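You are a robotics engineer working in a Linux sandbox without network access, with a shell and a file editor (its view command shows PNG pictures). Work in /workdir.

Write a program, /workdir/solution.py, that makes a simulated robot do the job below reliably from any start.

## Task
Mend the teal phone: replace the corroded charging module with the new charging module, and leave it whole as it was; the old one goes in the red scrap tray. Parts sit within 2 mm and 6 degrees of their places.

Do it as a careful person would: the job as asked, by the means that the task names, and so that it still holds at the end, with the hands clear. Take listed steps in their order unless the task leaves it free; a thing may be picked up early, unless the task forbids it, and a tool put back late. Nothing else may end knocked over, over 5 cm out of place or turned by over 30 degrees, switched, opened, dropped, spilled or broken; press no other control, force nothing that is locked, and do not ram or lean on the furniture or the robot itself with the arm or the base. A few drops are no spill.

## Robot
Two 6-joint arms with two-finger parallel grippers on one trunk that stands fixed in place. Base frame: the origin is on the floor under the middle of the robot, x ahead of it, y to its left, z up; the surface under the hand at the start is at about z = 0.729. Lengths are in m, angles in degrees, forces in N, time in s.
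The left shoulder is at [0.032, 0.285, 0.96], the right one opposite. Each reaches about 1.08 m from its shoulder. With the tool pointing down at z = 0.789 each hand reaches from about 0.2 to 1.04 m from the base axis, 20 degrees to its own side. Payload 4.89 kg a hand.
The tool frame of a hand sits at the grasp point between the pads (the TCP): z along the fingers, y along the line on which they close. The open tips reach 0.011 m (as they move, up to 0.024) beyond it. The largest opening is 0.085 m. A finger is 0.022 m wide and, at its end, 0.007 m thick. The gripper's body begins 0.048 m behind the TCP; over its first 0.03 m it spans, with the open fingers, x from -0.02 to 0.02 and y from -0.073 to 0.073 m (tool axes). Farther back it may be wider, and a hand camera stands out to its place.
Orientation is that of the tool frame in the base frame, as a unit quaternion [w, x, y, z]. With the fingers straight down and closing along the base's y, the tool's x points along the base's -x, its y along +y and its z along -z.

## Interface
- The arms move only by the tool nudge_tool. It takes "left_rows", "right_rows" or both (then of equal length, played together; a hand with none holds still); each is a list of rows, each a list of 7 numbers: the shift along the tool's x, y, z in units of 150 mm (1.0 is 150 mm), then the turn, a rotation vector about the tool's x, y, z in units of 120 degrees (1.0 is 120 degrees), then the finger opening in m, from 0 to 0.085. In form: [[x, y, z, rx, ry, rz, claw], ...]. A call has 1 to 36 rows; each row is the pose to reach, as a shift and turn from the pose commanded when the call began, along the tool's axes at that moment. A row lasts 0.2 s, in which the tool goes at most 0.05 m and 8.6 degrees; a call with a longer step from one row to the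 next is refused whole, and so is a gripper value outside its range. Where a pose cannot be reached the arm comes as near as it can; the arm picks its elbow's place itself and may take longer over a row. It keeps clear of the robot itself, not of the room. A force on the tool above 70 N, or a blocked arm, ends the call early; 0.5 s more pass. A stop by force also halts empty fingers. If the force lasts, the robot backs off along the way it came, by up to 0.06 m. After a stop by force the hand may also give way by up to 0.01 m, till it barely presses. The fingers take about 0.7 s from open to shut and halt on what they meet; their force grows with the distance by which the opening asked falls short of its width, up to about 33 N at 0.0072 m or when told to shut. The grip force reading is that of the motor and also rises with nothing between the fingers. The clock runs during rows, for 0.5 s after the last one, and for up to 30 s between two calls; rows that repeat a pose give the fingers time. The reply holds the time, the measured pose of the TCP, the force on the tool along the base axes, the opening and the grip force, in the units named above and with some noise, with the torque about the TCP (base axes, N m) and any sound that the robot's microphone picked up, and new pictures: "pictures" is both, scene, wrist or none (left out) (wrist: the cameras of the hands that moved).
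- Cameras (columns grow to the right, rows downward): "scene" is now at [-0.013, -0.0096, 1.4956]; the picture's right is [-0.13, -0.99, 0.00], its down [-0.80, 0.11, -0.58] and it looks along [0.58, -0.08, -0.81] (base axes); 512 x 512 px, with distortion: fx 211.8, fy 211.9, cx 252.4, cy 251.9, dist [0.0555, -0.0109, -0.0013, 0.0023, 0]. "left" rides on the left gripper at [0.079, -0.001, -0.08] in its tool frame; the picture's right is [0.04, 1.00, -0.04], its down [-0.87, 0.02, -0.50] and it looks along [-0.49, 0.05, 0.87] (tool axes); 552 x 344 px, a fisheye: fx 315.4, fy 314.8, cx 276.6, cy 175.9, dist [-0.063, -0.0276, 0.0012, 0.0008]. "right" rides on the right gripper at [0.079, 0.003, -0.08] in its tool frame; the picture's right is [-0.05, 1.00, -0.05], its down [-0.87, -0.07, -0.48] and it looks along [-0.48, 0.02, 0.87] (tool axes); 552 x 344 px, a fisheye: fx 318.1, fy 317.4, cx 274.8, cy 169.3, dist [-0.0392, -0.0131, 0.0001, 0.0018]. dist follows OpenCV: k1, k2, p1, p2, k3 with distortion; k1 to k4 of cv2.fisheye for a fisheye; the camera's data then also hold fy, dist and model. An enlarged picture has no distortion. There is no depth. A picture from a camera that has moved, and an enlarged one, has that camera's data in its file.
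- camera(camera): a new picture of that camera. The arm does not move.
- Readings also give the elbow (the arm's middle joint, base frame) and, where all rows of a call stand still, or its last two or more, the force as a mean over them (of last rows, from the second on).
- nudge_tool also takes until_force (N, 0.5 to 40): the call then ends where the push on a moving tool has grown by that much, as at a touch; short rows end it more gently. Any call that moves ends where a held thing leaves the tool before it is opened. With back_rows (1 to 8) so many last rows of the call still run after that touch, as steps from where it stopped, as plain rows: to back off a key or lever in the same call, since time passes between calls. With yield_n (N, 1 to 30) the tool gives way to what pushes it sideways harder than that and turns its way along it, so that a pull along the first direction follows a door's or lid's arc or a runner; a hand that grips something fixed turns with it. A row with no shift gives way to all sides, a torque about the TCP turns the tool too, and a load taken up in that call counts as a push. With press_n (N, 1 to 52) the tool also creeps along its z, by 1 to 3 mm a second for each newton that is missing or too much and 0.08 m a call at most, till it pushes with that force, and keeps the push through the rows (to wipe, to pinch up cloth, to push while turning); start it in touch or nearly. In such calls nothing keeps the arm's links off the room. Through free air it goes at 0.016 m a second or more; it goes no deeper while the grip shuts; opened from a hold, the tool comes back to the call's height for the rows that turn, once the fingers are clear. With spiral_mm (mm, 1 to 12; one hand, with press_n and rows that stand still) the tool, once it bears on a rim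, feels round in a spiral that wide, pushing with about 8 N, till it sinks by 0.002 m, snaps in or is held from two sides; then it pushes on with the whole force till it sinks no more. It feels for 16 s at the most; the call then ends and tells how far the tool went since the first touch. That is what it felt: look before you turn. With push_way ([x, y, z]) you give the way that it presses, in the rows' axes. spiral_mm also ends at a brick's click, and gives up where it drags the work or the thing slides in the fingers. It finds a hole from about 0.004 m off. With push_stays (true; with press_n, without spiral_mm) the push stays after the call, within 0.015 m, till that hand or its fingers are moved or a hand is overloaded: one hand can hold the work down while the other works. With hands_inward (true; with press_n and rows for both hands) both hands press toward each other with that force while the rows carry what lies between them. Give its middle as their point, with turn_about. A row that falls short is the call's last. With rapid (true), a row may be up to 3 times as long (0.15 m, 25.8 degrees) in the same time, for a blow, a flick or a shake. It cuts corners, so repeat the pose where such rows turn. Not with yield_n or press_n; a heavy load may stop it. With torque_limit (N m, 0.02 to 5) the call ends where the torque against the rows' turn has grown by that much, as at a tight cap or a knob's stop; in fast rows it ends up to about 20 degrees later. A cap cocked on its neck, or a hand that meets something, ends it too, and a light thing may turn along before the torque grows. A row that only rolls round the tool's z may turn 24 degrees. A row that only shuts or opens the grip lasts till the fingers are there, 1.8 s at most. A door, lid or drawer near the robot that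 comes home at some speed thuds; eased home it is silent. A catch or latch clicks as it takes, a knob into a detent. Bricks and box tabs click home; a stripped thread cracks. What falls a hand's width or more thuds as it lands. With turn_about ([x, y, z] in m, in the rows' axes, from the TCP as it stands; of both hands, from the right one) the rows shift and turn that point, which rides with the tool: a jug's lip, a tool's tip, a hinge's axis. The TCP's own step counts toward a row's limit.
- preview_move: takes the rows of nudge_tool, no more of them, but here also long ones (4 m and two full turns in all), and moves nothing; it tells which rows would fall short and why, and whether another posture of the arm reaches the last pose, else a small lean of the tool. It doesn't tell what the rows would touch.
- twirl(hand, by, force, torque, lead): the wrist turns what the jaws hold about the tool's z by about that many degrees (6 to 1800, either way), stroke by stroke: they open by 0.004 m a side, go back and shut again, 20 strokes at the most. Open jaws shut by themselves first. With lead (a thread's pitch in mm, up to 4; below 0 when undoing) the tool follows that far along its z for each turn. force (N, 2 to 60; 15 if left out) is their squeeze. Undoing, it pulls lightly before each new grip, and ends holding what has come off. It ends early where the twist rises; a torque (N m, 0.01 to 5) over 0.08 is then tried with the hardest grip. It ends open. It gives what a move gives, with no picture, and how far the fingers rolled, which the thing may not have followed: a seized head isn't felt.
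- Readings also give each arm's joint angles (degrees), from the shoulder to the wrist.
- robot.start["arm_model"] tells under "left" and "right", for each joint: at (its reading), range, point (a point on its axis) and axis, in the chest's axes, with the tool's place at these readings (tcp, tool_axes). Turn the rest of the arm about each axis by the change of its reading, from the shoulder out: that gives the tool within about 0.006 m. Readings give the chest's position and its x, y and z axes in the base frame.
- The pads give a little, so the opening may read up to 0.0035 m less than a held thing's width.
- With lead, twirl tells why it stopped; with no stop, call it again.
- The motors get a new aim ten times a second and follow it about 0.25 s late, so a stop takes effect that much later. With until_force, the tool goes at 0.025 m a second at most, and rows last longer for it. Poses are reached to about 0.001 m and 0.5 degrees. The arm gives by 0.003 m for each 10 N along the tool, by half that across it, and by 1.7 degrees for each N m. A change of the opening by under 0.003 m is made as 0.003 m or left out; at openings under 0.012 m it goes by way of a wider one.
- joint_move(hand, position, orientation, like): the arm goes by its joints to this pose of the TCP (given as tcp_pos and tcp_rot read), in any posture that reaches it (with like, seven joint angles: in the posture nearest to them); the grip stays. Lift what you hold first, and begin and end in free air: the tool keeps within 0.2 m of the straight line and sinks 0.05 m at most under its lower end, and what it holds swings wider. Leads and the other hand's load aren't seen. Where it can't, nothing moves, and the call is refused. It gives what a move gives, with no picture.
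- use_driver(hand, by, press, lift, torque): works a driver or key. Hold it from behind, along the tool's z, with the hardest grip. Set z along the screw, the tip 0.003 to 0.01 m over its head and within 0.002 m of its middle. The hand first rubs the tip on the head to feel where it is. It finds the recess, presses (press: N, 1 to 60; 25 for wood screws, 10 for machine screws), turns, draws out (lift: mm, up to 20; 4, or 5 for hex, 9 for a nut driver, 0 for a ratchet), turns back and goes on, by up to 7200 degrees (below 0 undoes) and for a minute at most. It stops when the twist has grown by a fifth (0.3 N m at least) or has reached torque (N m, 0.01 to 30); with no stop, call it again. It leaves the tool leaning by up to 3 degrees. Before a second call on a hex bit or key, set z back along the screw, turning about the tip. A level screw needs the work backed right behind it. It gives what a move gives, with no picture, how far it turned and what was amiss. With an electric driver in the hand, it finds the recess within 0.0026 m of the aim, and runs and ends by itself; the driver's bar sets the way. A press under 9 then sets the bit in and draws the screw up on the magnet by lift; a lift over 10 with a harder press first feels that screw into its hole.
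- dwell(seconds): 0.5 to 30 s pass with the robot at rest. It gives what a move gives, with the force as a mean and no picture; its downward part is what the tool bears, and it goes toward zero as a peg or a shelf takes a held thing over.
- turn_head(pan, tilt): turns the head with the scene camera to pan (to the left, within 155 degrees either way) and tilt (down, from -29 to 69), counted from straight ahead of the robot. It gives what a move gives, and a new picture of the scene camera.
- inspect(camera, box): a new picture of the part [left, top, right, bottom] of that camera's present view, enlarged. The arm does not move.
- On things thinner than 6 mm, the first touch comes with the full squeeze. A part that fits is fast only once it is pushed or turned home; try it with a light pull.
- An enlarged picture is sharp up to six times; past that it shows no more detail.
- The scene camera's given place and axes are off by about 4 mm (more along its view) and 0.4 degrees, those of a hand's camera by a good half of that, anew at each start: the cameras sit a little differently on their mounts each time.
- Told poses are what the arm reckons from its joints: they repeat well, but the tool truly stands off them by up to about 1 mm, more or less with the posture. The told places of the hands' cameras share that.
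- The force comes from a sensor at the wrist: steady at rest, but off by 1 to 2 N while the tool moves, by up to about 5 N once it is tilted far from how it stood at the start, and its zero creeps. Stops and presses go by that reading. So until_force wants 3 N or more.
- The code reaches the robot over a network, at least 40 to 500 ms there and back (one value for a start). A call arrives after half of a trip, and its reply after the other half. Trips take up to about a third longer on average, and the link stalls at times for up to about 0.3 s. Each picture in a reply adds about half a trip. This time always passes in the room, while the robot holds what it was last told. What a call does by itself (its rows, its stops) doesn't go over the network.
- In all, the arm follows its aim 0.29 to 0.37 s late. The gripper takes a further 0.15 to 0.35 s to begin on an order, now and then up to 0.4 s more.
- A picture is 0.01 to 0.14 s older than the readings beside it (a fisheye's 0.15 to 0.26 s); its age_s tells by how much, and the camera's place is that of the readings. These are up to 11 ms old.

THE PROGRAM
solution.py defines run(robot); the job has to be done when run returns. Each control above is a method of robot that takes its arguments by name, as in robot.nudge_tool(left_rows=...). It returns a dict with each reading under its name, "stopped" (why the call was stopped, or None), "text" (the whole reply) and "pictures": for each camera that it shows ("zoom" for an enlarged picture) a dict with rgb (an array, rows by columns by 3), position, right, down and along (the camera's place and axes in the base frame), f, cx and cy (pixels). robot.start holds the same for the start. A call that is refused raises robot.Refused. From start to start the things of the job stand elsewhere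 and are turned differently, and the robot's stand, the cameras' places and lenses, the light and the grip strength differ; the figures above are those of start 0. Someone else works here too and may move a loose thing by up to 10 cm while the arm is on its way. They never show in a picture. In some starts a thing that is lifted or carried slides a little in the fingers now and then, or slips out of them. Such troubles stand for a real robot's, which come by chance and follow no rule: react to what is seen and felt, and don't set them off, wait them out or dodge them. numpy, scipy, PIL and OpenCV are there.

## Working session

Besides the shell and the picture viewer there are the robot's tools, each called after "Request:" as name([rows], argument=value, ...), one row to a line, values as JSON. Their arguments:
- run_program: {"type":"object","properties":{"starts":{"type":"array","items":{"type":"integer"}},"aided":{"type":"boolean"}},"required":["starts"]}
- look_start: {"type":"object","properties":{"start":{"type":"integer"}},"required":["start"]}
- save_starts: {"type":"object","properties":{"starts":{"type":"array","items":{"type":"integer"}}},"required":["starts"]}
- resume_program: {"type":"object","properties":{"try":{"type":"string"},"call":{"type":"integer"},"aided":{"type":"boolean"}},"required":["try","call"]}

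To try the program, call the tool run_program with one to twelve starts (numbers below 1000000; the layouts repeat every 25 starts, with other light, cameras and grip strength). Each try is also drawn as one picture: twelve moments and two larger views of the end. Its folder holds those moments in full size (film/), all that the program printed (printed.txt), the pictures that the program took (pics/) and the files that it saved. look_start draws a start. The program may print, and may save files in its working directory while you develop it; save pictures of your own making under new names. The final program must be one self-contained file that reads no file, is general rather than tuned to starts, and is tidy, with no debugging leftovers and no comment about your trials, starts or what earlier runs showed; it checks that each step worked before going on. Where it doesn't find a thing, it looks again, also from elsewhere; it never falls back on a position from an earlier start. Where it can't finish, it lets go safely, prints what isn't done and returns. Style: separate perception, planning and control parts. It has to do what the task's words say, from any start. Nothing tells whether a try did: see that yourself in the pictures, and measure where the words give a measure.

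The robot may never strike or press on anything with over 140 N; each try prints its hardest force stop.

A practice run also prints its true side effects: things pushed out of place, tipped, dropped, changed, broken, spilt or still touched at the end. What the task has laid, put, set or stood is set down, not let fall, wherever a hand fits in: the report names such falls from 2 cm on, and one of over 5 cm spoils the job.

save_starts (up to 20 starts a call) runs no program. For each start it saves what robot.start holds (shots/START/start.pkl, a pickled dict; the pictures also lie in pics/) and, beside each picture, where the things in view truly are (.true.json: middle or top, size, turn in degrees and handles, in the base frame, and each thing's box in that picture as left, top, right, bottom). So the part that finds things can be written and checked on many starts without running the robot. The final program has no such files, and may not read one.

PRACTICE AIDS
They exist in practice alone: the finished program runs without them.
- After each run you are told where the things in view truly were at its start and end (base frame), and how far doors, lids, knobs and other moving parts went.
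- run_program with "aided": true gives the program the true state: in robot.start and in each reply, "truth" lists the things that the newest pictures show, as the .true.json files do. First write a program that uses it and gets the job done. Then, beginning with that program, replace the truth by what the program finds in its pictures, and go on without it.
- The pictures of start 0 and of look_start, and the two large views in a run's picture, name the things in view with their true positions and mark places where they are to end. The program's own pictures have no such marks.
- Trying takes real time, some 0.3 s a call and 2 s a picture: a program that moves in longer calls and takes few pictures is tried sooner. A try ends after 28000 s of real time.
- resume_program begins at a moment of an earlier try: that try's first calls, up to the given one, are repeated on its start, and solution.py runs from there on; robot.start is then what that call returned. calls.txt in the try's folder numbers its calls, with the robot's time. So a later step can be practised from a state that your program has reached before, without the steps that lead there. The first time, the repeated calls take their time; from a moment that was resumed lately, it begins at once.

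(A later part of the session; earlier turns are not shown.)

```bash
cd /workdir && ls && cat build.sh && wc -l src/* && cat src/6_job.py
```

```text
build.sh
dev
mont.py
old
pics
runs
shots
solution.py
src
start0
tmp
#!/bin/bash
# build.sh [dev [drop chance]]
cd /workdir; cat src/[1-6]_*.py > solution.py; cp solution.py dev/final.py
[ "$1" = dev ] && cat dev/hooks.py >> solution.py
[ -n "$2" ] && printf '\n_DROPS = %s\n' $2 >> solution.py
python3 -c "import solution" 
  354 src/1_model.py
  382 src/2_perception.py
  299 src/3_planning.py
  163 src/4_control.py
  253 src/5_scout.py
  355 src/6_job.py
 1806 total
# ======================================================================================================
# The job
# ======================================================================================================

ATTEMPTS = 12
SQUEEZE = 5.0 * MM          # how far the opening asked falls short of a held part's width
HARD_SQUEEZE = 8.0 * MM


class Repair:
    def __init__(self, robot):
        self.hand, self.helper = Hand(robot, "right"), Hand(robot, "left")
        self.scout = Scout(robot, (self.hand, self.helper))
        self.bench = None
        self.held = self.hold = None        # the part in the fingers, and how it was taken
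        self.grip = None                    # its pose in the hand's frame
        self.stubborn = False               # whether a gentle pull has been tried on the part that is to come out
        self.rakes = 0                      # since a part was last picked up; each goes another way

    # ---- handling parts

    def grasp(self, part, squeeze):
        """Close the fingers on the sides of a part."""
        bench, hand, place = self.bench, self.hand, self.bench.places[part]
        hold = bench.hold(part, place)
        width, grasp = bench.width(hold), hand.arm.turned_to(bench.grasp(hold, place))
        bench.misses[part] += 1
        if not hand.arm.reaches(grasp):
            raise Setback(f"the {part.name} is out of reach")
        above = grasp @ pose((0, 0, (hold.depth + 3) * MM))
        hand.travel(at_height(above, max(above[2, 3], bench.travel_level)), bench.travel_level, width + hold.play * MM)
        if not hand.feel(above, pace=4 * MM):
            if hold.tight:
                hand.find_floor(grasp)
            else:
                hand.feel(grasp, pace=1.5 * MM)
        if hand.short_of(grasp) > 0.55 * hold.depth * MM:
            raise Setback(f"the fingers do not get down beside the {part.name}")
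        if not hand.close_on(width, squeeze):
            raise Setback(f"the fingers did not close on the {part.name}")
        self.held, self.hold, self.grip = part, hold, inv(hand.pose) @ place

    def pull(self, part, stroke, squeeze):
        """Draw a part straight up out of its snap fit."""
        bench, hand = self.bench, self.hand
        hand.sounds, unloaded, loose = "", hand.force[2], False
        try:
            self.grasp(part, squeeze)
            if not self.stubborn:
                self.stubborn = True
                bench.misses[part] -= 1     # so that a firm pull comes with the same hold
            hand.move(raised(hand.aim, stroke), pace=3 * MM)
            loose = hand.holds(bench.width(self.hold)) and unloaded - hand.force[2] < 7
        finally:
            if loose or "pop" in hand.sounds:
                bench.fitted.remove(part)
        if part in bench.fitted:
            hand.feel(raised(hand.aim, -stroke), pace=3 * MM)
            raise Setback(f"the {part.name} did not come free")

    @contextmanager
    def holder_braced(self):
        """Keep the holder down with the other hand for a while."""
        helper, spot = self.helper, self.bench.brace(self.helper.arm)
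        above = raised(spot, 0.02)
        away = above @ pose((0, 0, 0.10))
        try:
            helper.swing_toward(away, opening=0)
            if helper.feel(above, pace=5 * MM) or not helper.feel(raised(spot, -8 * MM), pace=2 * MM):
                raise Setback("the other hand did not meet the holder")
            helper.bear_down(18)
            yield
        finally:
            helper.move(raised(helper.aim, 0.02), away, pace=0.01)
            helper.withdraw()

    def pick(self, part):
        """Take a part up; a fitted one gently at first. A firm pull near the holder's end would tip that."""
        if part not in self.bench.fitted:
            self.grasp(part, SQUEEZE)
            self.hand.move(raised(self.hand.aim, 0.008), pace=3 * MM, settle=0)
        elif not self.stubborn:
            self.pull(part, 0.016, SQUEEZE)
        else:
            with self.holder_braced() if part.seat[0] < -40 else nullcontext():
                self.pull(part, 0.022, HARD_SQUEEZE)
        self.bench.misses[part], self.rakes, self.stubborn = 0, 0, False

    def check_grip(self):
        """See how the held part now sits between the fingers."""
        if not self.hand.holds(self.bench.width(self.hold)):
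            raise Setback(f"the {self.held.name} has left the fingers")
        grip = self.scout.in_fingers(self.held, self.grip)
        if grip is None:
            raise Setback(f"the {self.held.name} has shifted in the fingers")
        self.grip = grip

    def carry(self, target):
        """Bring the held part over a place, level and just high enough."""
        level = self.bench.carry_level(self.held)
        start, goal = (at_height(place, level) @ inv(self.grip)
                       for place in (levelled(self.hand.aim @ self.grip), target))
        if tilt_of(inv(self.hand.aim) @ start) > 3:
            self.hand.move(at_height(self.hand.aim, start[2, 3]), start, pace=0.012, settle=0)
        self.hand.travel(goal, goal[2, 3], pace=0.022)

    def lower(self, target):
        """Lower the held part till it rests; returns how far above the place that is."""
        hand, goal = self.hand, target @ inv(self.grip)
        hand.move(at_height(goal, hand.aim[2, 3]), pace=0.012, settle=0)
        if not hand.feel(raised(goal, 4 * MM), pace=3.5 * MM) and not hand.feel(raised(goal, -12 * MM)):
            raise Setback(f"the {self.held.name} found no rest")
        return hand.pose[2, 3] - goal[2, 3]

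    def release(self):
        bench, part, hand = self.bench, self.held, self.hand
        bench.note(part, bench.seat(part) if part in bench.fitted else hand.pose @ self.grip)
        self.held = None
        hand.open_to(bench.width(self.hold) + min(self.hold.play, 6) * MM)
        hand.move(at_height(hand.aim, max(bench.travel_level, hand.aim[2, 3] + 0.012)), pace=0.012, settle=0)

    def park(self, checked=True):
        """Lay the held part on the bare mat, as near to the phone's way round as a quarter turn of the wrist allows."""
        yaw = yaw_of(self.grip) - np.clip(yaw_of(self.grip), -90, 90)
        spot = self.bench.parking(self.held, yaw, self.hand.arm)
        self.carry(spot)
        if checked:
            self.check_grip()
        if self.lower(spot) > 3 * MM and checked:
            self.bench.keep_off(spot)
            raise Setback("something lies on the mat where the part was to go")
        self.release()

    def hand_over(self):
        """Pass the part that is held by its underside to the other hand, which takes it by its face."""
        bench, giver, taker = self.bench, self.hand, self.helper
        offer = giver.arm.own(OFFER)
        hold, grasp, place = bench.takeover(self.held, offer @ self.grip, self.hold)
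        giver.withdraw(STANDBY)
        taker.swing_toward(grasp, bench.width(hold) + hold.play * MM)
        giver.swing_toward(offer)
        giver.move(offer)
        taker.move(grasp @ pose((0, 0, 0.02)))
        if taker.feel(grasp, pace=2 * MM) or not taker.close_on(bench.width(hold), SQUEEZE):
            raise Setback(f"the other hand did not get hold of the {self.held.name}")
        opening = bench.width(self.hold) + hold.play * MM
        self.hand, self.held, self.hold, self.grip = taker, OTHER_SIDE[self.held], hold, inv(taker.pose) @ place
        giver.open_to(opening)

    def turn_over(self, underside):
        """Lay a part that lies on its face on the mat, face up."""
        giver, taker = self.hand, self.helper
        self.pick(underside)
        try:
            self.hand_over()
        finally:
            with suppress(Setback):
                if self.hand is giver:
                    taker.open_to(taker.width + 0.012)
            giver.withdraw()
            with suppress(Setback):
                if self.hand is taker:
                    self.let_go()
            self.hand = giver
            taker.withdraw()

    def rake(self, way, strokes):
        """Draw closed fingers along a way, to bring a part into the open or to lay one flat that stands on edge."""
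        bench, hand = self.bench, self.hand
        self.rakes += 1
        start = at_height(way @ pose((-3 * MM, 0, 0)), bench.travel_level + 0.02)
        start = hand.arm.leant(start @ pose(yaw=180 * (abs(hand.arm.wrist_turn(start)) > 90)), bench.travel_level)
        hand.travel(start, start[2, 3], opening=0)
        for stroke in strokes:
            if hand.feel(at_height(hand.aim, bench.level(MAT_LEVEL - 4) + finger_reach(0)), pace=2 * MM):
                hand.drag(shifted(hand.aim, way[:3, 0] * stroke * RAKE_STROKE))
        hand.move(at_height(hand.aim, start[2, 3]), pace=0.012)

    def bring_to_hand(self, part):
        """Locate a part, raking it out if it cannot be taken as it lies; returns the side of it that is up."""
        try:
            side = self.scout.locate(part)
            if not self.bench.hemmed_in(side):
                return side
            self.bench.misses[side] = 0
            self.rake(*self.bench.freeing(side, self.rakes))
        except Stray as stray:
            self.rake(*self.bench.raking(part, [stray.place], self.rakes, TO_AND_FRO))
        return self.scout.locate(part)

    def find(self, part):
        """Where a part lies, after turning it over if it has fallen on its face."""
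        if self.bring_to_hand(part) != part:
            self.turn_over(UNDERSIDES[part])
            if self.scout.locate(part) != part:
                raise Setback(f"the {part.name} still lies on its face")
        return self.bench.places[part]

    def let_go(self):
        """After a setback: lay down what is still held, or note where it was lost, and lift the hand clear."""
        hand = self.hand
        hand.point_down()
        if self.held and hand.squeezes:
            try:
                hand.move(hand.pose)
                if self.held not in self.bench.fitted:
                    self.park(checked=False)
            except Setback:
                if self.held and hand.squeezes:
                    hand.feel(at_height(hand.aim, self.bench.level(MAT_LEVEL)), pace=2 * MM)
        if self.held:
            self.release()
        elif not self.bench or hand.aim[2, 3] < self.bench.travel_level - MM:
            touches = hand.width > hand.opening + 0.7 * MM
            hand.open_to(hand.width + 5 * MM if touches else hand.opening)
            hand.move(raised(hand.pose, 0.02), pace=0.012)

    def feel_top(self, home):
        """How far above its fitted height the fingertips meet a part."""
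        self.hand.feel(raised(home, -4 * MM))
        return self.hand.pose[2, 3] - home[2, 3]

    def press_home(self, part):
        """Press a part that lies in its seat till it snaps; returns whether it is felt to have gone down."""
        bench, hand = self.bench, self.hand
        home, opening = bench.touch(part, Hold(0, 0))
        hand.travel(raised(home, 6 * MM), bench.travel_level, opening)
        hand.sounds = ""
        proud = self.feel_top(home)
        if proud < (PROUD + 1.5) * MM:
            hand.press(most=48)
            proud = self.feel_top(home)
        hand.move(at_height(home, bench.travel_level), settle=0)
        if "snap" in hand.sounds or abs(proud) < 0.5 * MM:
            bench.fitted.add(part)
            bench.places[part] = bench.seat(part)
        return part in bench.fitted and abs(proud) < PROUD * MM

    # ---- the steps

    def choose_hand(self):
        self.helper.withdraw()
        phone, tray = self.scout.glance()
        self.hand, self.helper = sorted((self.hand, self.helper), key=lambda hand: hand.arm.strain(phone, tray))
        self.scout.hand = self.hand

    def survey(self):
        self.bench = self.scout.survey()

    def take_out(self, part):
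        self.scout.follow_phone()
        self.find(part)
        self.pick(part)
        self.park()

    def lay_in_tray(self):
        bench = self.bench
        for _ in range(3):
            expected = bench.tray
            self.carry(bench.scrap_place(self.grip))
            if not self.scout.tray_below(expected):
                raise Setback("the scrap tray is no longer where it stood")
            if apart(bench.tray, expected) < 0.012:
                break
        self.check_grip()
        if self.lower(bench.scrap_place(self.grip)) > 6 * MM:
            bench.tray = None
            raise Setback(f"the {self.held.name} does not get down into the tray")
        self.release()

    def scrap(self, part):
        """Lay a part in the scrap tray, unless it is seen to lie there."""
        bench, scout = self.bench, self.scout
        if part in bench.fitted:
            scout.follow_phone()
        side = self.bring_to_hand(part)
        if not scout.lies_in_tray(side):
            if bench.tray is None:
                scout.look_over_bench()
                side = scout.locate(part)
            self.pick(side)
            self.lay_in_tray()
            side = scout.locate(part)
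            if not scout.lies_in_tray(side):
                raise Setback(f"the {part.name} is not in the tray")
        if tilt_of(bench.places[side]) > 15 and self.rakes < TRAY_RAKES:
            self.rake(*bench.raking(side, [bench.places[side]], self.rakes))
            raise Setback(f"the {part.name} leant on the tray's rim")

    def put_in(self, part):
        """Lay a part in its seat and press it home; a hold that will not do in the phone is changed on the mat."""
        bench = self.bench
        self.scout.follow_phone()
        if not bench.lies_in_seat(part, self.find(part)):
            self.pick(part)
            reached = self.hand.arm.reaches(bench.grasp(self.hold, bench.seat(part)))
            if self.hold not in part.holds or abs(yaw_of(self.grip)) > 135 or not reached:
                self.park()
                self.find(part)
                self.pick(part)
            self.carry(bench.seat(part))
            self.check_grip()
            if abs(tilt_of(self.grip) - abs(self.hold.lean)) > 6:
                raise Setback(f"the {part.name} has tipped in the fingers")
            if self.lower(raised(bench.seat(part), PROUD * MM)) > 2.5 * MM:
                raise Setback(f"the {part.name} does not get down into its seat")
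            self.release()
            if not bench.lies_in_seat(part, self.find(part)):
                raise Setback(f"the {part.name} does not lie in its seat")
        if not self.press_home(part):
            self.find(part)
            self.pick(part)
            raise Setback(f"the {part.name} did not snap home")

    def steps(self):
        """Each step in words, with the method that does it and its arguments."""
        return [("find the phone and the scrap tray", self.choose_hand),
                ("measure the phone", self.survey),
                ("find the bare mat", self.scout.look_over_bench),
                *[(f"take out the {part.name}", self.take_out, part) for part in STACK[::-1]],
                ("put the corroded module in the scrap tray", self.scrap, OLD_MODULE),
                *[(f"fit the {part.name}", self.put_in, part) for part in (NEW_MODULE, *STACK)],
                ("see that the corroded module lies in the scrap tray", self.scrap, OLD_MODULE)]

    def persist(self, step, *arguments):
        """Do a step, starting it afresh after each setback."""
        for attempts_left in reversed(range(ATTEMPTS)):
            try:
                return step(*arguments)
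            except Setback as setback:
                if not attempts_left:
                    raise
                print(f"Trying again: {setback}")
            with suppress(Setback):
                self.let_go()


def run(robot):
    repair = Repair(robot)
    remaining = repair.steps()
    while remaining:
        _, step, *arguments = remaining[0]
        try:
            repair.persist(step, *arguments)
        except Setback as setback:
            # Once the corroded module is out, the phone can be built up first; the last step comes back to it.
            if step != repair.scrap or OLD_MODULE in repair.bench.fitted or len(remaining) == 1:
                print(f"Stopped: {setback}. Not done: {'; '.join(name for name, *_ in remaining)}.")
                break
        remaining.pop(0)
    else:
        print("The phone is mended and the corroded module lies in the scrap tray.")
    with suppress(Setback):
        repair.let_go()
        repair.hand.withdraw()
```

```bash
cd /workdir && cat src/1_model.py src/4_control.py
```

```text
"""Mend the teal phone: swap its corroded charging module for the new one.

The hand that has to stretch less takes the phone apart from the top (cover, battery, speaker, link strip), lays the
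parts on the bench mat, puts the corroded module in the scrap tray and builds the phone up again round the new one.
Every part is looked at before it is taken and after it is seated, and is pressed till it snaps. One that has been
moved or has slipped is searched for, raked into the open if need be, and turned face up with the other hand's help.

Sections: geometry, what the things look like, perception, planning, control, the job.
Poses are 4 x 4 matrices in metres. A part's frame lies in the middle of its top face with z up; once the part
is fitted, x points to the phone's camera end. The phone's frame lies amid the holder's four screw heads.
"""
from collections import Counter
from contextlib import contextmanager, nullcontext, suppress
from dataclasses import dataclass, field, replace
from itertools import product

import cv2
import numpy as np
from scipy import fft
from scipy.optimize import least_squares
from scipy.spatial.transform import Rotation

MM = 1e-3


class Setback(Exception):
    """A step went wrong in a way that another attempt may put right."""


class Stray(Setback):
    """A part shows at a place but lies on neither face."""

    def __init__(self, part, place):
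        super().__init__(f"the {part.name} does not lie flat")
        self.place = place


def ask(robot, control, **arguments):
    """Call one of the robot's controls; a refusal counts as a setback."""
    try:
        return getattr(robot, control)(**arguments)
    except robot.Refused as refusal:
        raise Setback(f"{control} was refused: {refusal}") from refusal


# ======================================================================================================
# Geometry
# ======================================================================================================

inv = np.linalg.inv


def pose(position=(0, 0, 0), yaw=0.0, pitch=0.0, roll=0.0):
    matrix = np.eye(4)
    matrix[:3, :3] = Rotation.from_euler("ZYX", [yaw, pitch, roll], degrees=True).as_matrix()
    matrix[:3, 3] = position
    return matrix


def twist(vector):
    """The pose of a shift (first three numbers) and a rotation vector (last three)."""
    matrix = np.eye(4)
    matrix[:3, :3] = Rotation.from_rotvec(vector[3:]).as_matrix()
    matrix[:3, 3] = vector[:3]
    return matrix


def untwist(matrix):
    return np.r_[matrix[:3, 3], Rotation.from_matrix(matrix[:3, :3]).as_rotvec()]


def apply(matrix, points):
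    return np.asarray(points, float) @ matrix[:3, :3].T + matrix[:3, 3]


def shifted(matrix, by):
    return pose(by) @ matrix


def raised(matrix, by):
    return shifted(matrix, (0, 0, by))


def at_height(matrix, z):
    return raised(matrix, z - matrix[2, 3])


def yaw_of(matrix):
    return np.degrees(np.arctan2(matrix[1, 0] - matrix[0, 1], matrix[0, 0] + matrix[1, 1]))


def tilt_of(matrix):
    return np.degrees(np.arccos(np.clip(matrix[2, 2], -1, 1)))


def levelled(matrix):
    return pose(matrix[:3, 3], yaw_of(matrix))


def apart(first, second):
    """Level distance between two poses."""
    return np.linalg.norm(first[:2, 3] - second[:2, 3])


def level_move(before, after):
    """The level turn and shift that best takes some points to others."""
    first, second = ((points - points.mean(0)) @ (1, 1j, 0) for points in (before, after))
    return pose(after.mean(0), np.angle(np.vdot(first, second), deg=True)) @ pose(-before.mean(0))


def wrap(angle):
    return (angle + 180) % 360 - 180


def square(centre, half):
    """Corners of a level square."""
    return np.asarray(centre) + half * np.array([[1, 1, 0], [1, -1, 0], [-1, -1, 0], [-1, 1, 0]])


def outside(points, place, half):
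    """How far points lie outside a level rectangle round a pose; negative within it."""
    return (np.abs(apply(inv(levelled(place)), points)[..., :2]) - half).max(-1)


def blocked(points, eye, boxes):
    """Which points are hidden from the eye by axis-parallel boxes, each a (low corner, high corner)."""
    hidden = np.zeros(points.shape[:-1], bool)
    rays = eye - points + 1e-12
    for low, high in boxes:
        first, second = (low - points) / rays, (high - points) / rays
        enter, leave = np.minimum(first, second).max(-1), np.maximum(first, second).min(-1)
        hidden |= (enter < leave) & (leave > 0) & (enter < 1)
    return hidden


# ======================================================================================================
# What the things look like: millimetres at nominal size; the true size is measured on the holder
# ======================================================================================================

USUAL_SCALE = 0.97

COLOURS = {
    "teal": (35, 115, 120), "blue": (55, 85, 140), "brown": (115, 85, 62), "orange": (205, 122, 42),
    "yellow": (215, 180, 60), "red": (170, 42, 36), "black": (48, 48, 48), "white": (190, 190, 190),
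}


@dataclass(frozen=True)
class Block:
    """A box; one without thickness is a print on a face."""
    colour: str
    centre: tuple
    half: tuple
    top: float = 0.0
    thick: float = 0.0
    radius: float = 0.0             # of the corners, seen from above
    bevel: float = 0.0              # radius of the upper and lower edges
    yaw: float = 0.0
    sides: tuple = (0, 1, 2, 3)     # those that show as an edge: +x, +y, -x, -y


@dataclass(frozen=True)
class Hold:
    """A way to take a part or, without depth, to press on it."""
    width: float                    # between the fingers
    depth: float                    # of the fingertips below the part's top
    at: tuple = (0, 0)
    yaw: float = 0.0
    play: float = 7.0               # how much wider than the part the fingers come down
    tight: bool = False             # the fingers have to find a gap between ribs and go down to its floor
    lean: float = field(default=0.0, compare=False)     # round the line on which the fingers close, to reach farther


@dataclass(frozen=True)
class Part:
    name: str
    blocks: tuple
    seat: tuple                     # x and z of the part's frame in the phone's
    holds: tuple                    # those for which the fingers have room inside the phone
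    spare_holds: tuple
    relay: tuple                    # two holds that two hands can have at once, one from each face
    middle: float = 0.0             # the height at which closed fingers meet it to press it home


def module_blocks(board, port):
    return (Block(board, (0, 0), (11.5, 20.9), thick=4.4, radius=1.2, bevel=0.65),
            Block(port, (-7.5, 0), (3.8, 4.15), top=0.15, sides=(0, 1, 3)),
            Block(board, (16.3, 0), (4.5, 7.25), top=-2.65, thick=1.75, sides=(0, 1, 3)),
            Block("yellow", (16.45, 0), (2.45, 5.3), top=-2.65))


COVER_ENDS = (Hold(62.9, 9.0, (-35, 0)), Hold(62.9, 9.0, (35, 0)))
COVER = Part(
    "back cover",
    (Block("teal", (0, 0), (69.0, 31.4), thick=12.2, radius=7.7, bevel=1.0),
     Block("white", (-23.0, -2.1), (11.65, 18.95), yaw=4.0)),
    seat=(0, 12.7), holds=(Hold(62.9, 9.0),), spare_holds=COVER_ENDS, relay=COVER_ENDS)

BATTERY_SIDES, BATTERY_ENDS = Hold(46.0, 6.0), Hold(58.5, 6.0, yaw=90)
BATTERY = Part(
    "battery",
    (Block("black", (0, 0), (29.25, 23.0), thick=7.6, radius=1.5, bevel=1.15),
     Block("white", (-7.3, 0), (14.75, 18.9)),
     Block("yellow", (20.35, 0), (2.75, 22.05))),
    seat=(-0.9, 10.2), holds=(BATTERY_SIDES,), relay=(BATTERY_SIDES, BATTERY_ENDS),
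    spare_holds=(BATTERY_ENDS, replace(BATTERY_SIDES, at=(-20, 0)), replace(BATTERY_ENDS, at=(0, -14)),
                 replace(BATTERY_SIDES, at=(20, 0)), replace(BATTERY_ENDS, at=(0, 14))))

SPEAKER_ENDS, SPEAKER_SIDES = Hold(53.2, 6.2), Hold(22.4, 5.0, yaw=90)
SPEAKER = Part(
    "speaker box",
    (Block("black", (0, 0), (11.2, 26.5), thick=4.4, radius=1.0, bevel=1.05),
     Block("white", (0, -13.6), (7.4, 9.5), radius=5.4),
     Block("black", (0, -25.0), (10.0, 1.3), top=-4.4, thick=4.8, sides=()),
     Block("black", (0, 25.0), (10.0, 1.3), top=-4.4, thick=4.8, sides=())),
    seat=(-52.8, 10.5), holds=(SPEAKER_ENDS,), relay=(SPEAKER_ENDS, SPEAKER_SIDES),
    spare_holds=(*(replace(SPEAKER_SIDES, at=(0, y)) for y in (0, -16, 16)),
                 *(replace(SPEAKER_ENDS, at=(x, 0)) for x in (-11, 11))))

STRIP_PLUGS = (Hold(14.7, 4.2, (31, 0)), Hold(14.7, 4.2, (-31, 0)))
STRIP = Part(
    "link strip",
    (Block("orange", (0, 0), (30.2, 7.3), top=-6.55, thick=0.9, sides=(1, 3)),
     Block("white", (-34.85, 0), (4.75, 7.35), thick=7.45, bevel=0.5),
     Block("white", (34.85, 0), (4.75, 7.35), thick=7.45, bevel=0.5),
     Block("white", (-34.85, 0), (3.2, 5.8)),
     Block("white", (34.85, 0), (3.2, 5.8))),
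    seat=(-0.9, 9.0), holds=(STRIP_PLUGS[0], replace(STRIP_PLUGS[1], at=(-28, 0))), relay=STRIP_PLUGS,
    spare_holds=tuple(Hold(9.5, 5.0, at, yaw=90) for at in product((34.85, -34.85), (5.5, -5.5))), middle=-6.2)

MODULE_ENDS, MODULE_SIDES = Hold(41.8, 3.4, play=5), Hold(23.0, 2.9, yaw=90, play=4, tight=True)
NEW_MODULE = Part(
    "new module", module_blocks("blue", "white"),
    seat=(-52.8, 5.9), holds=(MODULE_ENDS, MODULE_SIDES), relay=(MODULE_ENDS, Hold(32.0, 3.8, (4.5, 0), yaw=90)),
    spare_holds=(*(Hold(23.0, 3.6, (0, y), yaw=90) for y in (-19, 19)),
                 *(replace(MODULE_ENDS, at=(x, 0)) for x in (-12, 12))))
OLD_MODULE = replace(NEW_MODULE, name="corroded module", blocks=module_blocks("brown", "brown"),
                     holds=(MODULE_SIDES, replace(MODULE_ENDS, play=3)))

STACK = (STRIP, SPEAKER, BATTERY, COVER)       # what lies over the module, in the order of fitting


def overturned(part):
    """A part that has rolled onto its face, as a part of its own."""
    height = max(block.thick - block.top for block in part.blocks)
    blocks = tuple(replace(block, top=block.thick - block.top - height) for block in part.blocks if block.thick)
    holds = tuple(replace(hold, depth=0.8 * height) for hold in part.relay)
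    return Part(f"overturned {part.name}", blocks, part.seat, holds, spare_holds=(), relay=holds)


UNDERSIDES = {part: overturned(part) for part in (*STACK, OLD_MODULE, NEW_MODULE)}
OTHER_SIDE = {**UNDERSIDES, **{underside: part for part, underside in UNDERSIDES.items()}}

SCREWS = np.array([(x * 80.5, y * 25.1, 0) for x in (-1, 1) for y in (-1, 1)])
SCREW_RADIUS = 3.2
HOLDER_PLATE = Block("white", (0, 0), (100.3, 57.5), top=-4.2, thick=16.8, radius=6.0)
CLOSED_PHONE = (
    HOLDER_PLATE,
    Block("black", (-80.4, 0), (10.8, 35.4), thick=4.0),
    Block("black", (80.4, 0), (10.8, 35.4), thick=4.0),
    *(replace(block, top=COVER.seat[1]) for block in COVER.blocks),
)
PHONE_HALF = (91.2, 35.4)   # with its clamps
BOARD_LEVEL = -21.0         # parts board and bench mat, in the phone's frame
MAT_LEVEL = -28.4
TRAY_HALF = (50.0, 40.0)
TRAY_FLOOR = 4.0            # above the board
TRAY_HEIGHT = 20.0
PROUD = 1.2                 # a part that lies in its seat stands so much higher till it is pressed home


class Shape:
    """Blocks at their true size, as outline points with normals and as coloured points on the top faces."""

    def __init__(self, blocks, scale=1.0):
        unit = scale * MM
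        size = max(np.hypot(*np.add(np.abs(block.centre), block.half)) for block in blocks)
        outline = [(owner, *spot) for owner, block in enumerate(blocks) for spot in self._outline(block, size / 16)]
        self.owners, points, self.normals = map(np.array, zip(*outline))
        self.points = points * unit
        self.radius, self.half = size * unit, np.abs(self.points[:, :2]).max(0)
        self.height = max(block.thick - block.top for block in blocks) * unit
        self.thick, self.bevel = np.array([(block.thick, block.bevel) for block in blocks])[self.owners].T * unit
        self.solids = [self._core(block) * unit for block in blocks if block.thick]
        self.faces = [(block.colour, self._face(block, blocks[i + 1:]) * unit) for i, block in enumerate(blocks)]

    @staticmethod
    def _frame(block):
        return pose((*block.centre, block.top), block.yaw)

    @staticmethod
    def _core(block):
        half = np.subtract(block.half, 0.1 + 0.3 * max(block.radius, block.bevel))
        skin = 0.1 + 0.3 * block.bevel
        return np.array([[*(block.centre - half), block.top - block.thick + skin],
                         [*(block.centre + half), block.top - skin]])

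    @classmethod
    def _outline(cls, block, spacing):
        for side in block.sides:
            frame = cls._frame(block) @ pose(yaw=90 * side)
            out, along = block.half[::-1] if side % 2 else block.half
            straight = along - max(block.radius, 1.0)
            spots = [(out, y, 1, 0) for y in np.linspace(-straight, straight, max(3, round(2 * straight / spacing)))]
            if block.radius > 2:
                spots += [(out + block.radius * (np.cos(a) - 1), along + block.radius * (np.sin(a) - 1),
                           np.cos(a), np.sin(a)) for a in np.radians([18, 36, 54, 72])]
            for x, y, *normal in spots:
                yield apply(frame, (x, y, 0)), frame[:3, :2] @ normal

    @classmethod
    def _face(cls, block, above):
        steps = np.linspace(-0.85, 0.85, 9)
        points = apply(cls._frame(block), [(x * block.half[0], y * block.half[1], 0) for x in steps for y in steps])
        for other in above:
            bare = (np.abs(apply(inv(cls._frame(other)), points)[:, :2]) > np.add(other.half, 1.0)).any(1)
            points = points[bare] if bare.any() else points
        return points

    def surround(self, margin):
        """Points round the shape, about a margin outside it."""
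        return self.points + margin * self.normals

    def outline_from(self, eye):
        """The outline points for an eye in the shape's frame, which of them it sees and which lie at a wall's foot."""
        sight = eye - self.points
        lean = np.arctan2((sight * self.normals).sum(1), sight[:, 2])
        foot = (lean > 0) & (self.thick > 0)
        drop = np.where(foot, self.thick - self.bevel, self.bevel) + self.bevel * np.sin(lean)
        points = self.points - self.normals * (self.bevel * (1 - np.cos(lean)))[:, None] - np.outer(drop, (0, 0, 1))
        return points, ~blocked(points, eye, self.solids), foot


MAX_OPENING = 0.085
FINGER_WIDTH = 0.022


def finger_reach(opening):
    """How far the fingertips stand beyond the grasp point; the linkage pushes them out as it shuts."""
    return np.interp(opening / MM, [0, 8, 15, 25, 35, 45, 55, 65, 75, 85],
                     [24.0, 24.3, 24.3, 23.9, 23.2, 21.8, 20.1, 17.7, 14.6, 11.0]) * MM


def finger_boxes(opening):
    """Boxes round the pads, links and body of a gripper, in the hand's frame."""
    side, tip = opening / 2 / MM, -finger_reach(opening) / MM
    boxes = [((-38, -45, 48), (38, 45, 150))]
    for x, near, far, low, high in ((12, side - 1, side + 9, tip - 1, tip + 40),
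                                    (15, side + 5, side + 24, tip + 14, tip + 60),
                                    (21, side + 5, 75, tip + 36, 90)):
        boxes += [((-x, near, low), (x, far, high)), ((-x, -far, low), (x, -near, high))]
    return np.array(boxes) * MM


# ======================================================================================================
# Control
# ======================================================================================================

class Hand:
    """One arm and its gripper. Poses are of the grasp point: x away from the hand camera, z up the fingers."""

    TOOL_AXES = np.diag([-1.0, 1.0, -1.0, 1.0])
    TOUCH = 3.5                 # N
    SIDE_GIVE = 0.15 * MM       # per newton
    BACK_OFF = pose((0, 0, 0.07))

    def __init__(self, robot, side):
        self.robot, self.side = robot, side
        self.sounds = ""
        self.loaded = self.swung = False
        self._read(robot.start)
        self.aim = self.pose
        self.opening = min(self.width, MAX_OPENING)
        self.arm = Arm(np.add(robot.start["chest position"], robot.start["arm_model"][side]["point"][0]))

    def _read(self, reply):
        w, x, y, z = reply[f"{self.side}_tcp_rot"]
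        tool = twist(np.r_[reply[f"{self.side}_tcp_pos"], Rotation.from_quat([x, y, z, w]).as_rotvec()])
        self.pose = tool @ self.TOOL_AXES
        self.width = reply[f"{self.side}_gripper_width"]
        self.force = np.array(reply[f"{self.side}_wrist_force"])
        self.sounds += " ".join(line for line in reply["text"].splitlines() if line.startswith("heard"))

    def _play(self, poses, **options):
        """Send poses as rows; returns why the arm stopped early, or None."""
        for first in range(0, len(poses), 36):
            batch, start = poses[first:first + 36], self.aim
            changes = [untwist(self.TOOL_AXES @ inv(start) @ goal @ self.TOOL_AXES) for goal in batch]
            rows = [np.r_[change[:3] / 0.15, np.degrees(change[3:]) / 120, self.opening].tolist() for change in changes]
            reply = ask(self.robot, "nudge_tool", **{f"{self.side}_rows": rows}, **options)
            self._read(reply)
            self.aim = self.pose if "as far as the arm can" in reply["text"] else batch[-1]
            if reply["stopped"]:
                self.aim = self.pose
                if "row's line" in reply["stopped"]:
                    way = batch[-1][:3, 3] - start[:3, 3]
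                    self.aim = shifted(start, way * ((self.pose - start)[:3, 3] @ way) / (way @ way + 1e-12))
                return reply["stopped"]
        return None

    def move(self, *goals, pace=0.03, settle=1, retries=3):
        poses = []
        for start, goal in zip((self.aim, *goals), goals):
            poses += interpolate(start, goal, pace)
        stopped = self._play(poses + poses[-1:] * settle)
        if stopped and "left the tool" in stopped and retries and not self.loaded:
            # Empty fingers that spring back from a touch feel to the robot like a lost load.
            for goal in goals:
                self.move(goal, pace=pace, settle=settle, retries=retries - 1)
        elif stopped:
            raise Setback(stopped)

    def feel(self, goal, pace=1.0 * MM):
        """Creep toward a pose; returns whether something was touched: that is, felt twice in one place."""
        last = None
        while stopped := self._play(interpolate(self.aim, goal, pace) + [goal], until_force=self.TOUCH):
            if "as was asked" not in stopped:
                raise Setback(stopped)
            if self.loaded and not self.squeezes:
                raise Setback("the part has left the fingers")
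            if last is not None and np.linalg.norm((self.pose - last)[:3, 3]) < 0.7 * MM:
                return True
            last = self.pose
        return False

    def short_of(self, goal):
        return (inv(goal) @ self.pose)[2, 3]

    def find_floor(self, goal):
        """Feel down into a narrow gap whose floor lies at about a pose, trying to either side if its rim is met."""
        for aside in (0.0, 0.9 * MM, -0.9 * MM, 0.0):
            self.move(goal @ pose((aside, 0, max(self.short_of(goal), 3 * MM) + MM)), pace=2 * MM)
            self.feel(goal @ pose((aside, 0, -2 * MM)), pace=1.5 * MM)
            if self.short_of(goal) < 0.55 * MM:
                return

    def drag(self, goal):
        """From a touch, slide toward a pose with the fingertips bearing lightly on what is under them."""
        stopped = self._play(interpolate(self.aim, goal, 1.5 * MM), press_n=4, until_force=12)
        self.aim = self.pose
        if stopped and "as was asked" not in stopped:
            raise Setback(stopped)

    def bear_down(self, force):
        """From a touch, push straight down and keep the push till the hand is next moved."""
        down = -(self.aim @ self.TOOL_AXES)[2, :3]
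        self._play([self.aim] * 10, press_n=force, push_way=down.tolist(), push_stays=True)
        self.aim = self.pose

    def travel(self, goal, level, opening=None, pace=0.03):
        """Rise to a level, cross over with the wrist turning the way that is open to it, and go to the goal."""
        level = max(level, min(self.aim[2, 3], goal[2, 3]))
        start, end = (at_height(place, max(level, place[2, 3])) for place in (self.aim, goal))
        if opening is not None:
            if self.aim[2, 3] < level - 2 * MM:
                self.move(start, settle=0)
            self.opening = min(opening, MAX_OPENING)
        way = [start, end, goal]
        turn = self.arm.wrist_turn(end) - self.arm.wrist_turn(start)
        if abs(turn) > 120:
            first, second = start @ pose(yaw=turn / 2), end @ pose(yaw=-turn / 2)
            way.insert(1, first @ twist(untwist(inv(first) @ second) / 2))
        self.move(*way, pace=pace, settle=1 if abs(self.opening - self.width) < 0.01 else 4)
        # Rows count from the robot's own aim, which stops leave uncertain; in free air the pose shows it.
        drift = untwist(inv(self.aim) @ self.pose)
        slight = np.linalg.norm(drift[:3]) < 4 * MM and np.linalg.norm(drift[3:]) < np.radians(3)
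        self.aim = self.aim @ twist(0.4 * drift) if slight else self.pose

    def swing_toward(self, goal, opening=None):
        """Go upright to a place short of a strongly tilted pose, and swing the fingers toward it there."""
        short = goal @ self.BACK_OFF
        self.travel(levelled(short), short[2, 3], opening)
        self.swung = True
        self.move(short)

    def point_down(self):
        if self.swung:
            back = self.aim @ self.BACK_OFF
            self.move(back, levelled(back), pace=0.02)
            self.swung = False

    def withdraw(self, to=REST):
        self.point_down()
        self.travel(self.arm.own(to), 0.86)

    def set_fingers(self, opening):
        self.opening = float(np.clip(opening, 0, MAX_OPENING))
        self.move(self.aim, settle=2)

    @property
    def squeezes(self):
        return self.width > self.opening + 1.5 * MM

    def holds(self, width):
        return self.squeezes and abs(self.width - width) < 2 * MM

    def close_on(self, width, squeeze):
        self.set_fingers(width - 2 * MM)    # fingers that shut hard at once ride up on whatever they stand on
        self.set_fingers(width - squeeze)
        self.loaded = self.holds(width)
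        return self.loaded

    def open_to(self, opening):
        self.loaded = False
        self.set_fingers(opening)

    def press(self, most):
        """Push straight down ever harder, from a touch, till something snaps or the force is reached."""
        start, rest = self.aim, self.force
        for _ in range(14):
            push = self.force - rest
            if "snap" in self.sounds or push[2] > most:
                break
            self.move(shifted(self.aim, (*push[:2] * self.SIDE_GIVE, -2.0 * MM)), pace=2.0 * MM)
        self.move(raised(start, 2 * MM), pace=3 * MM)
```

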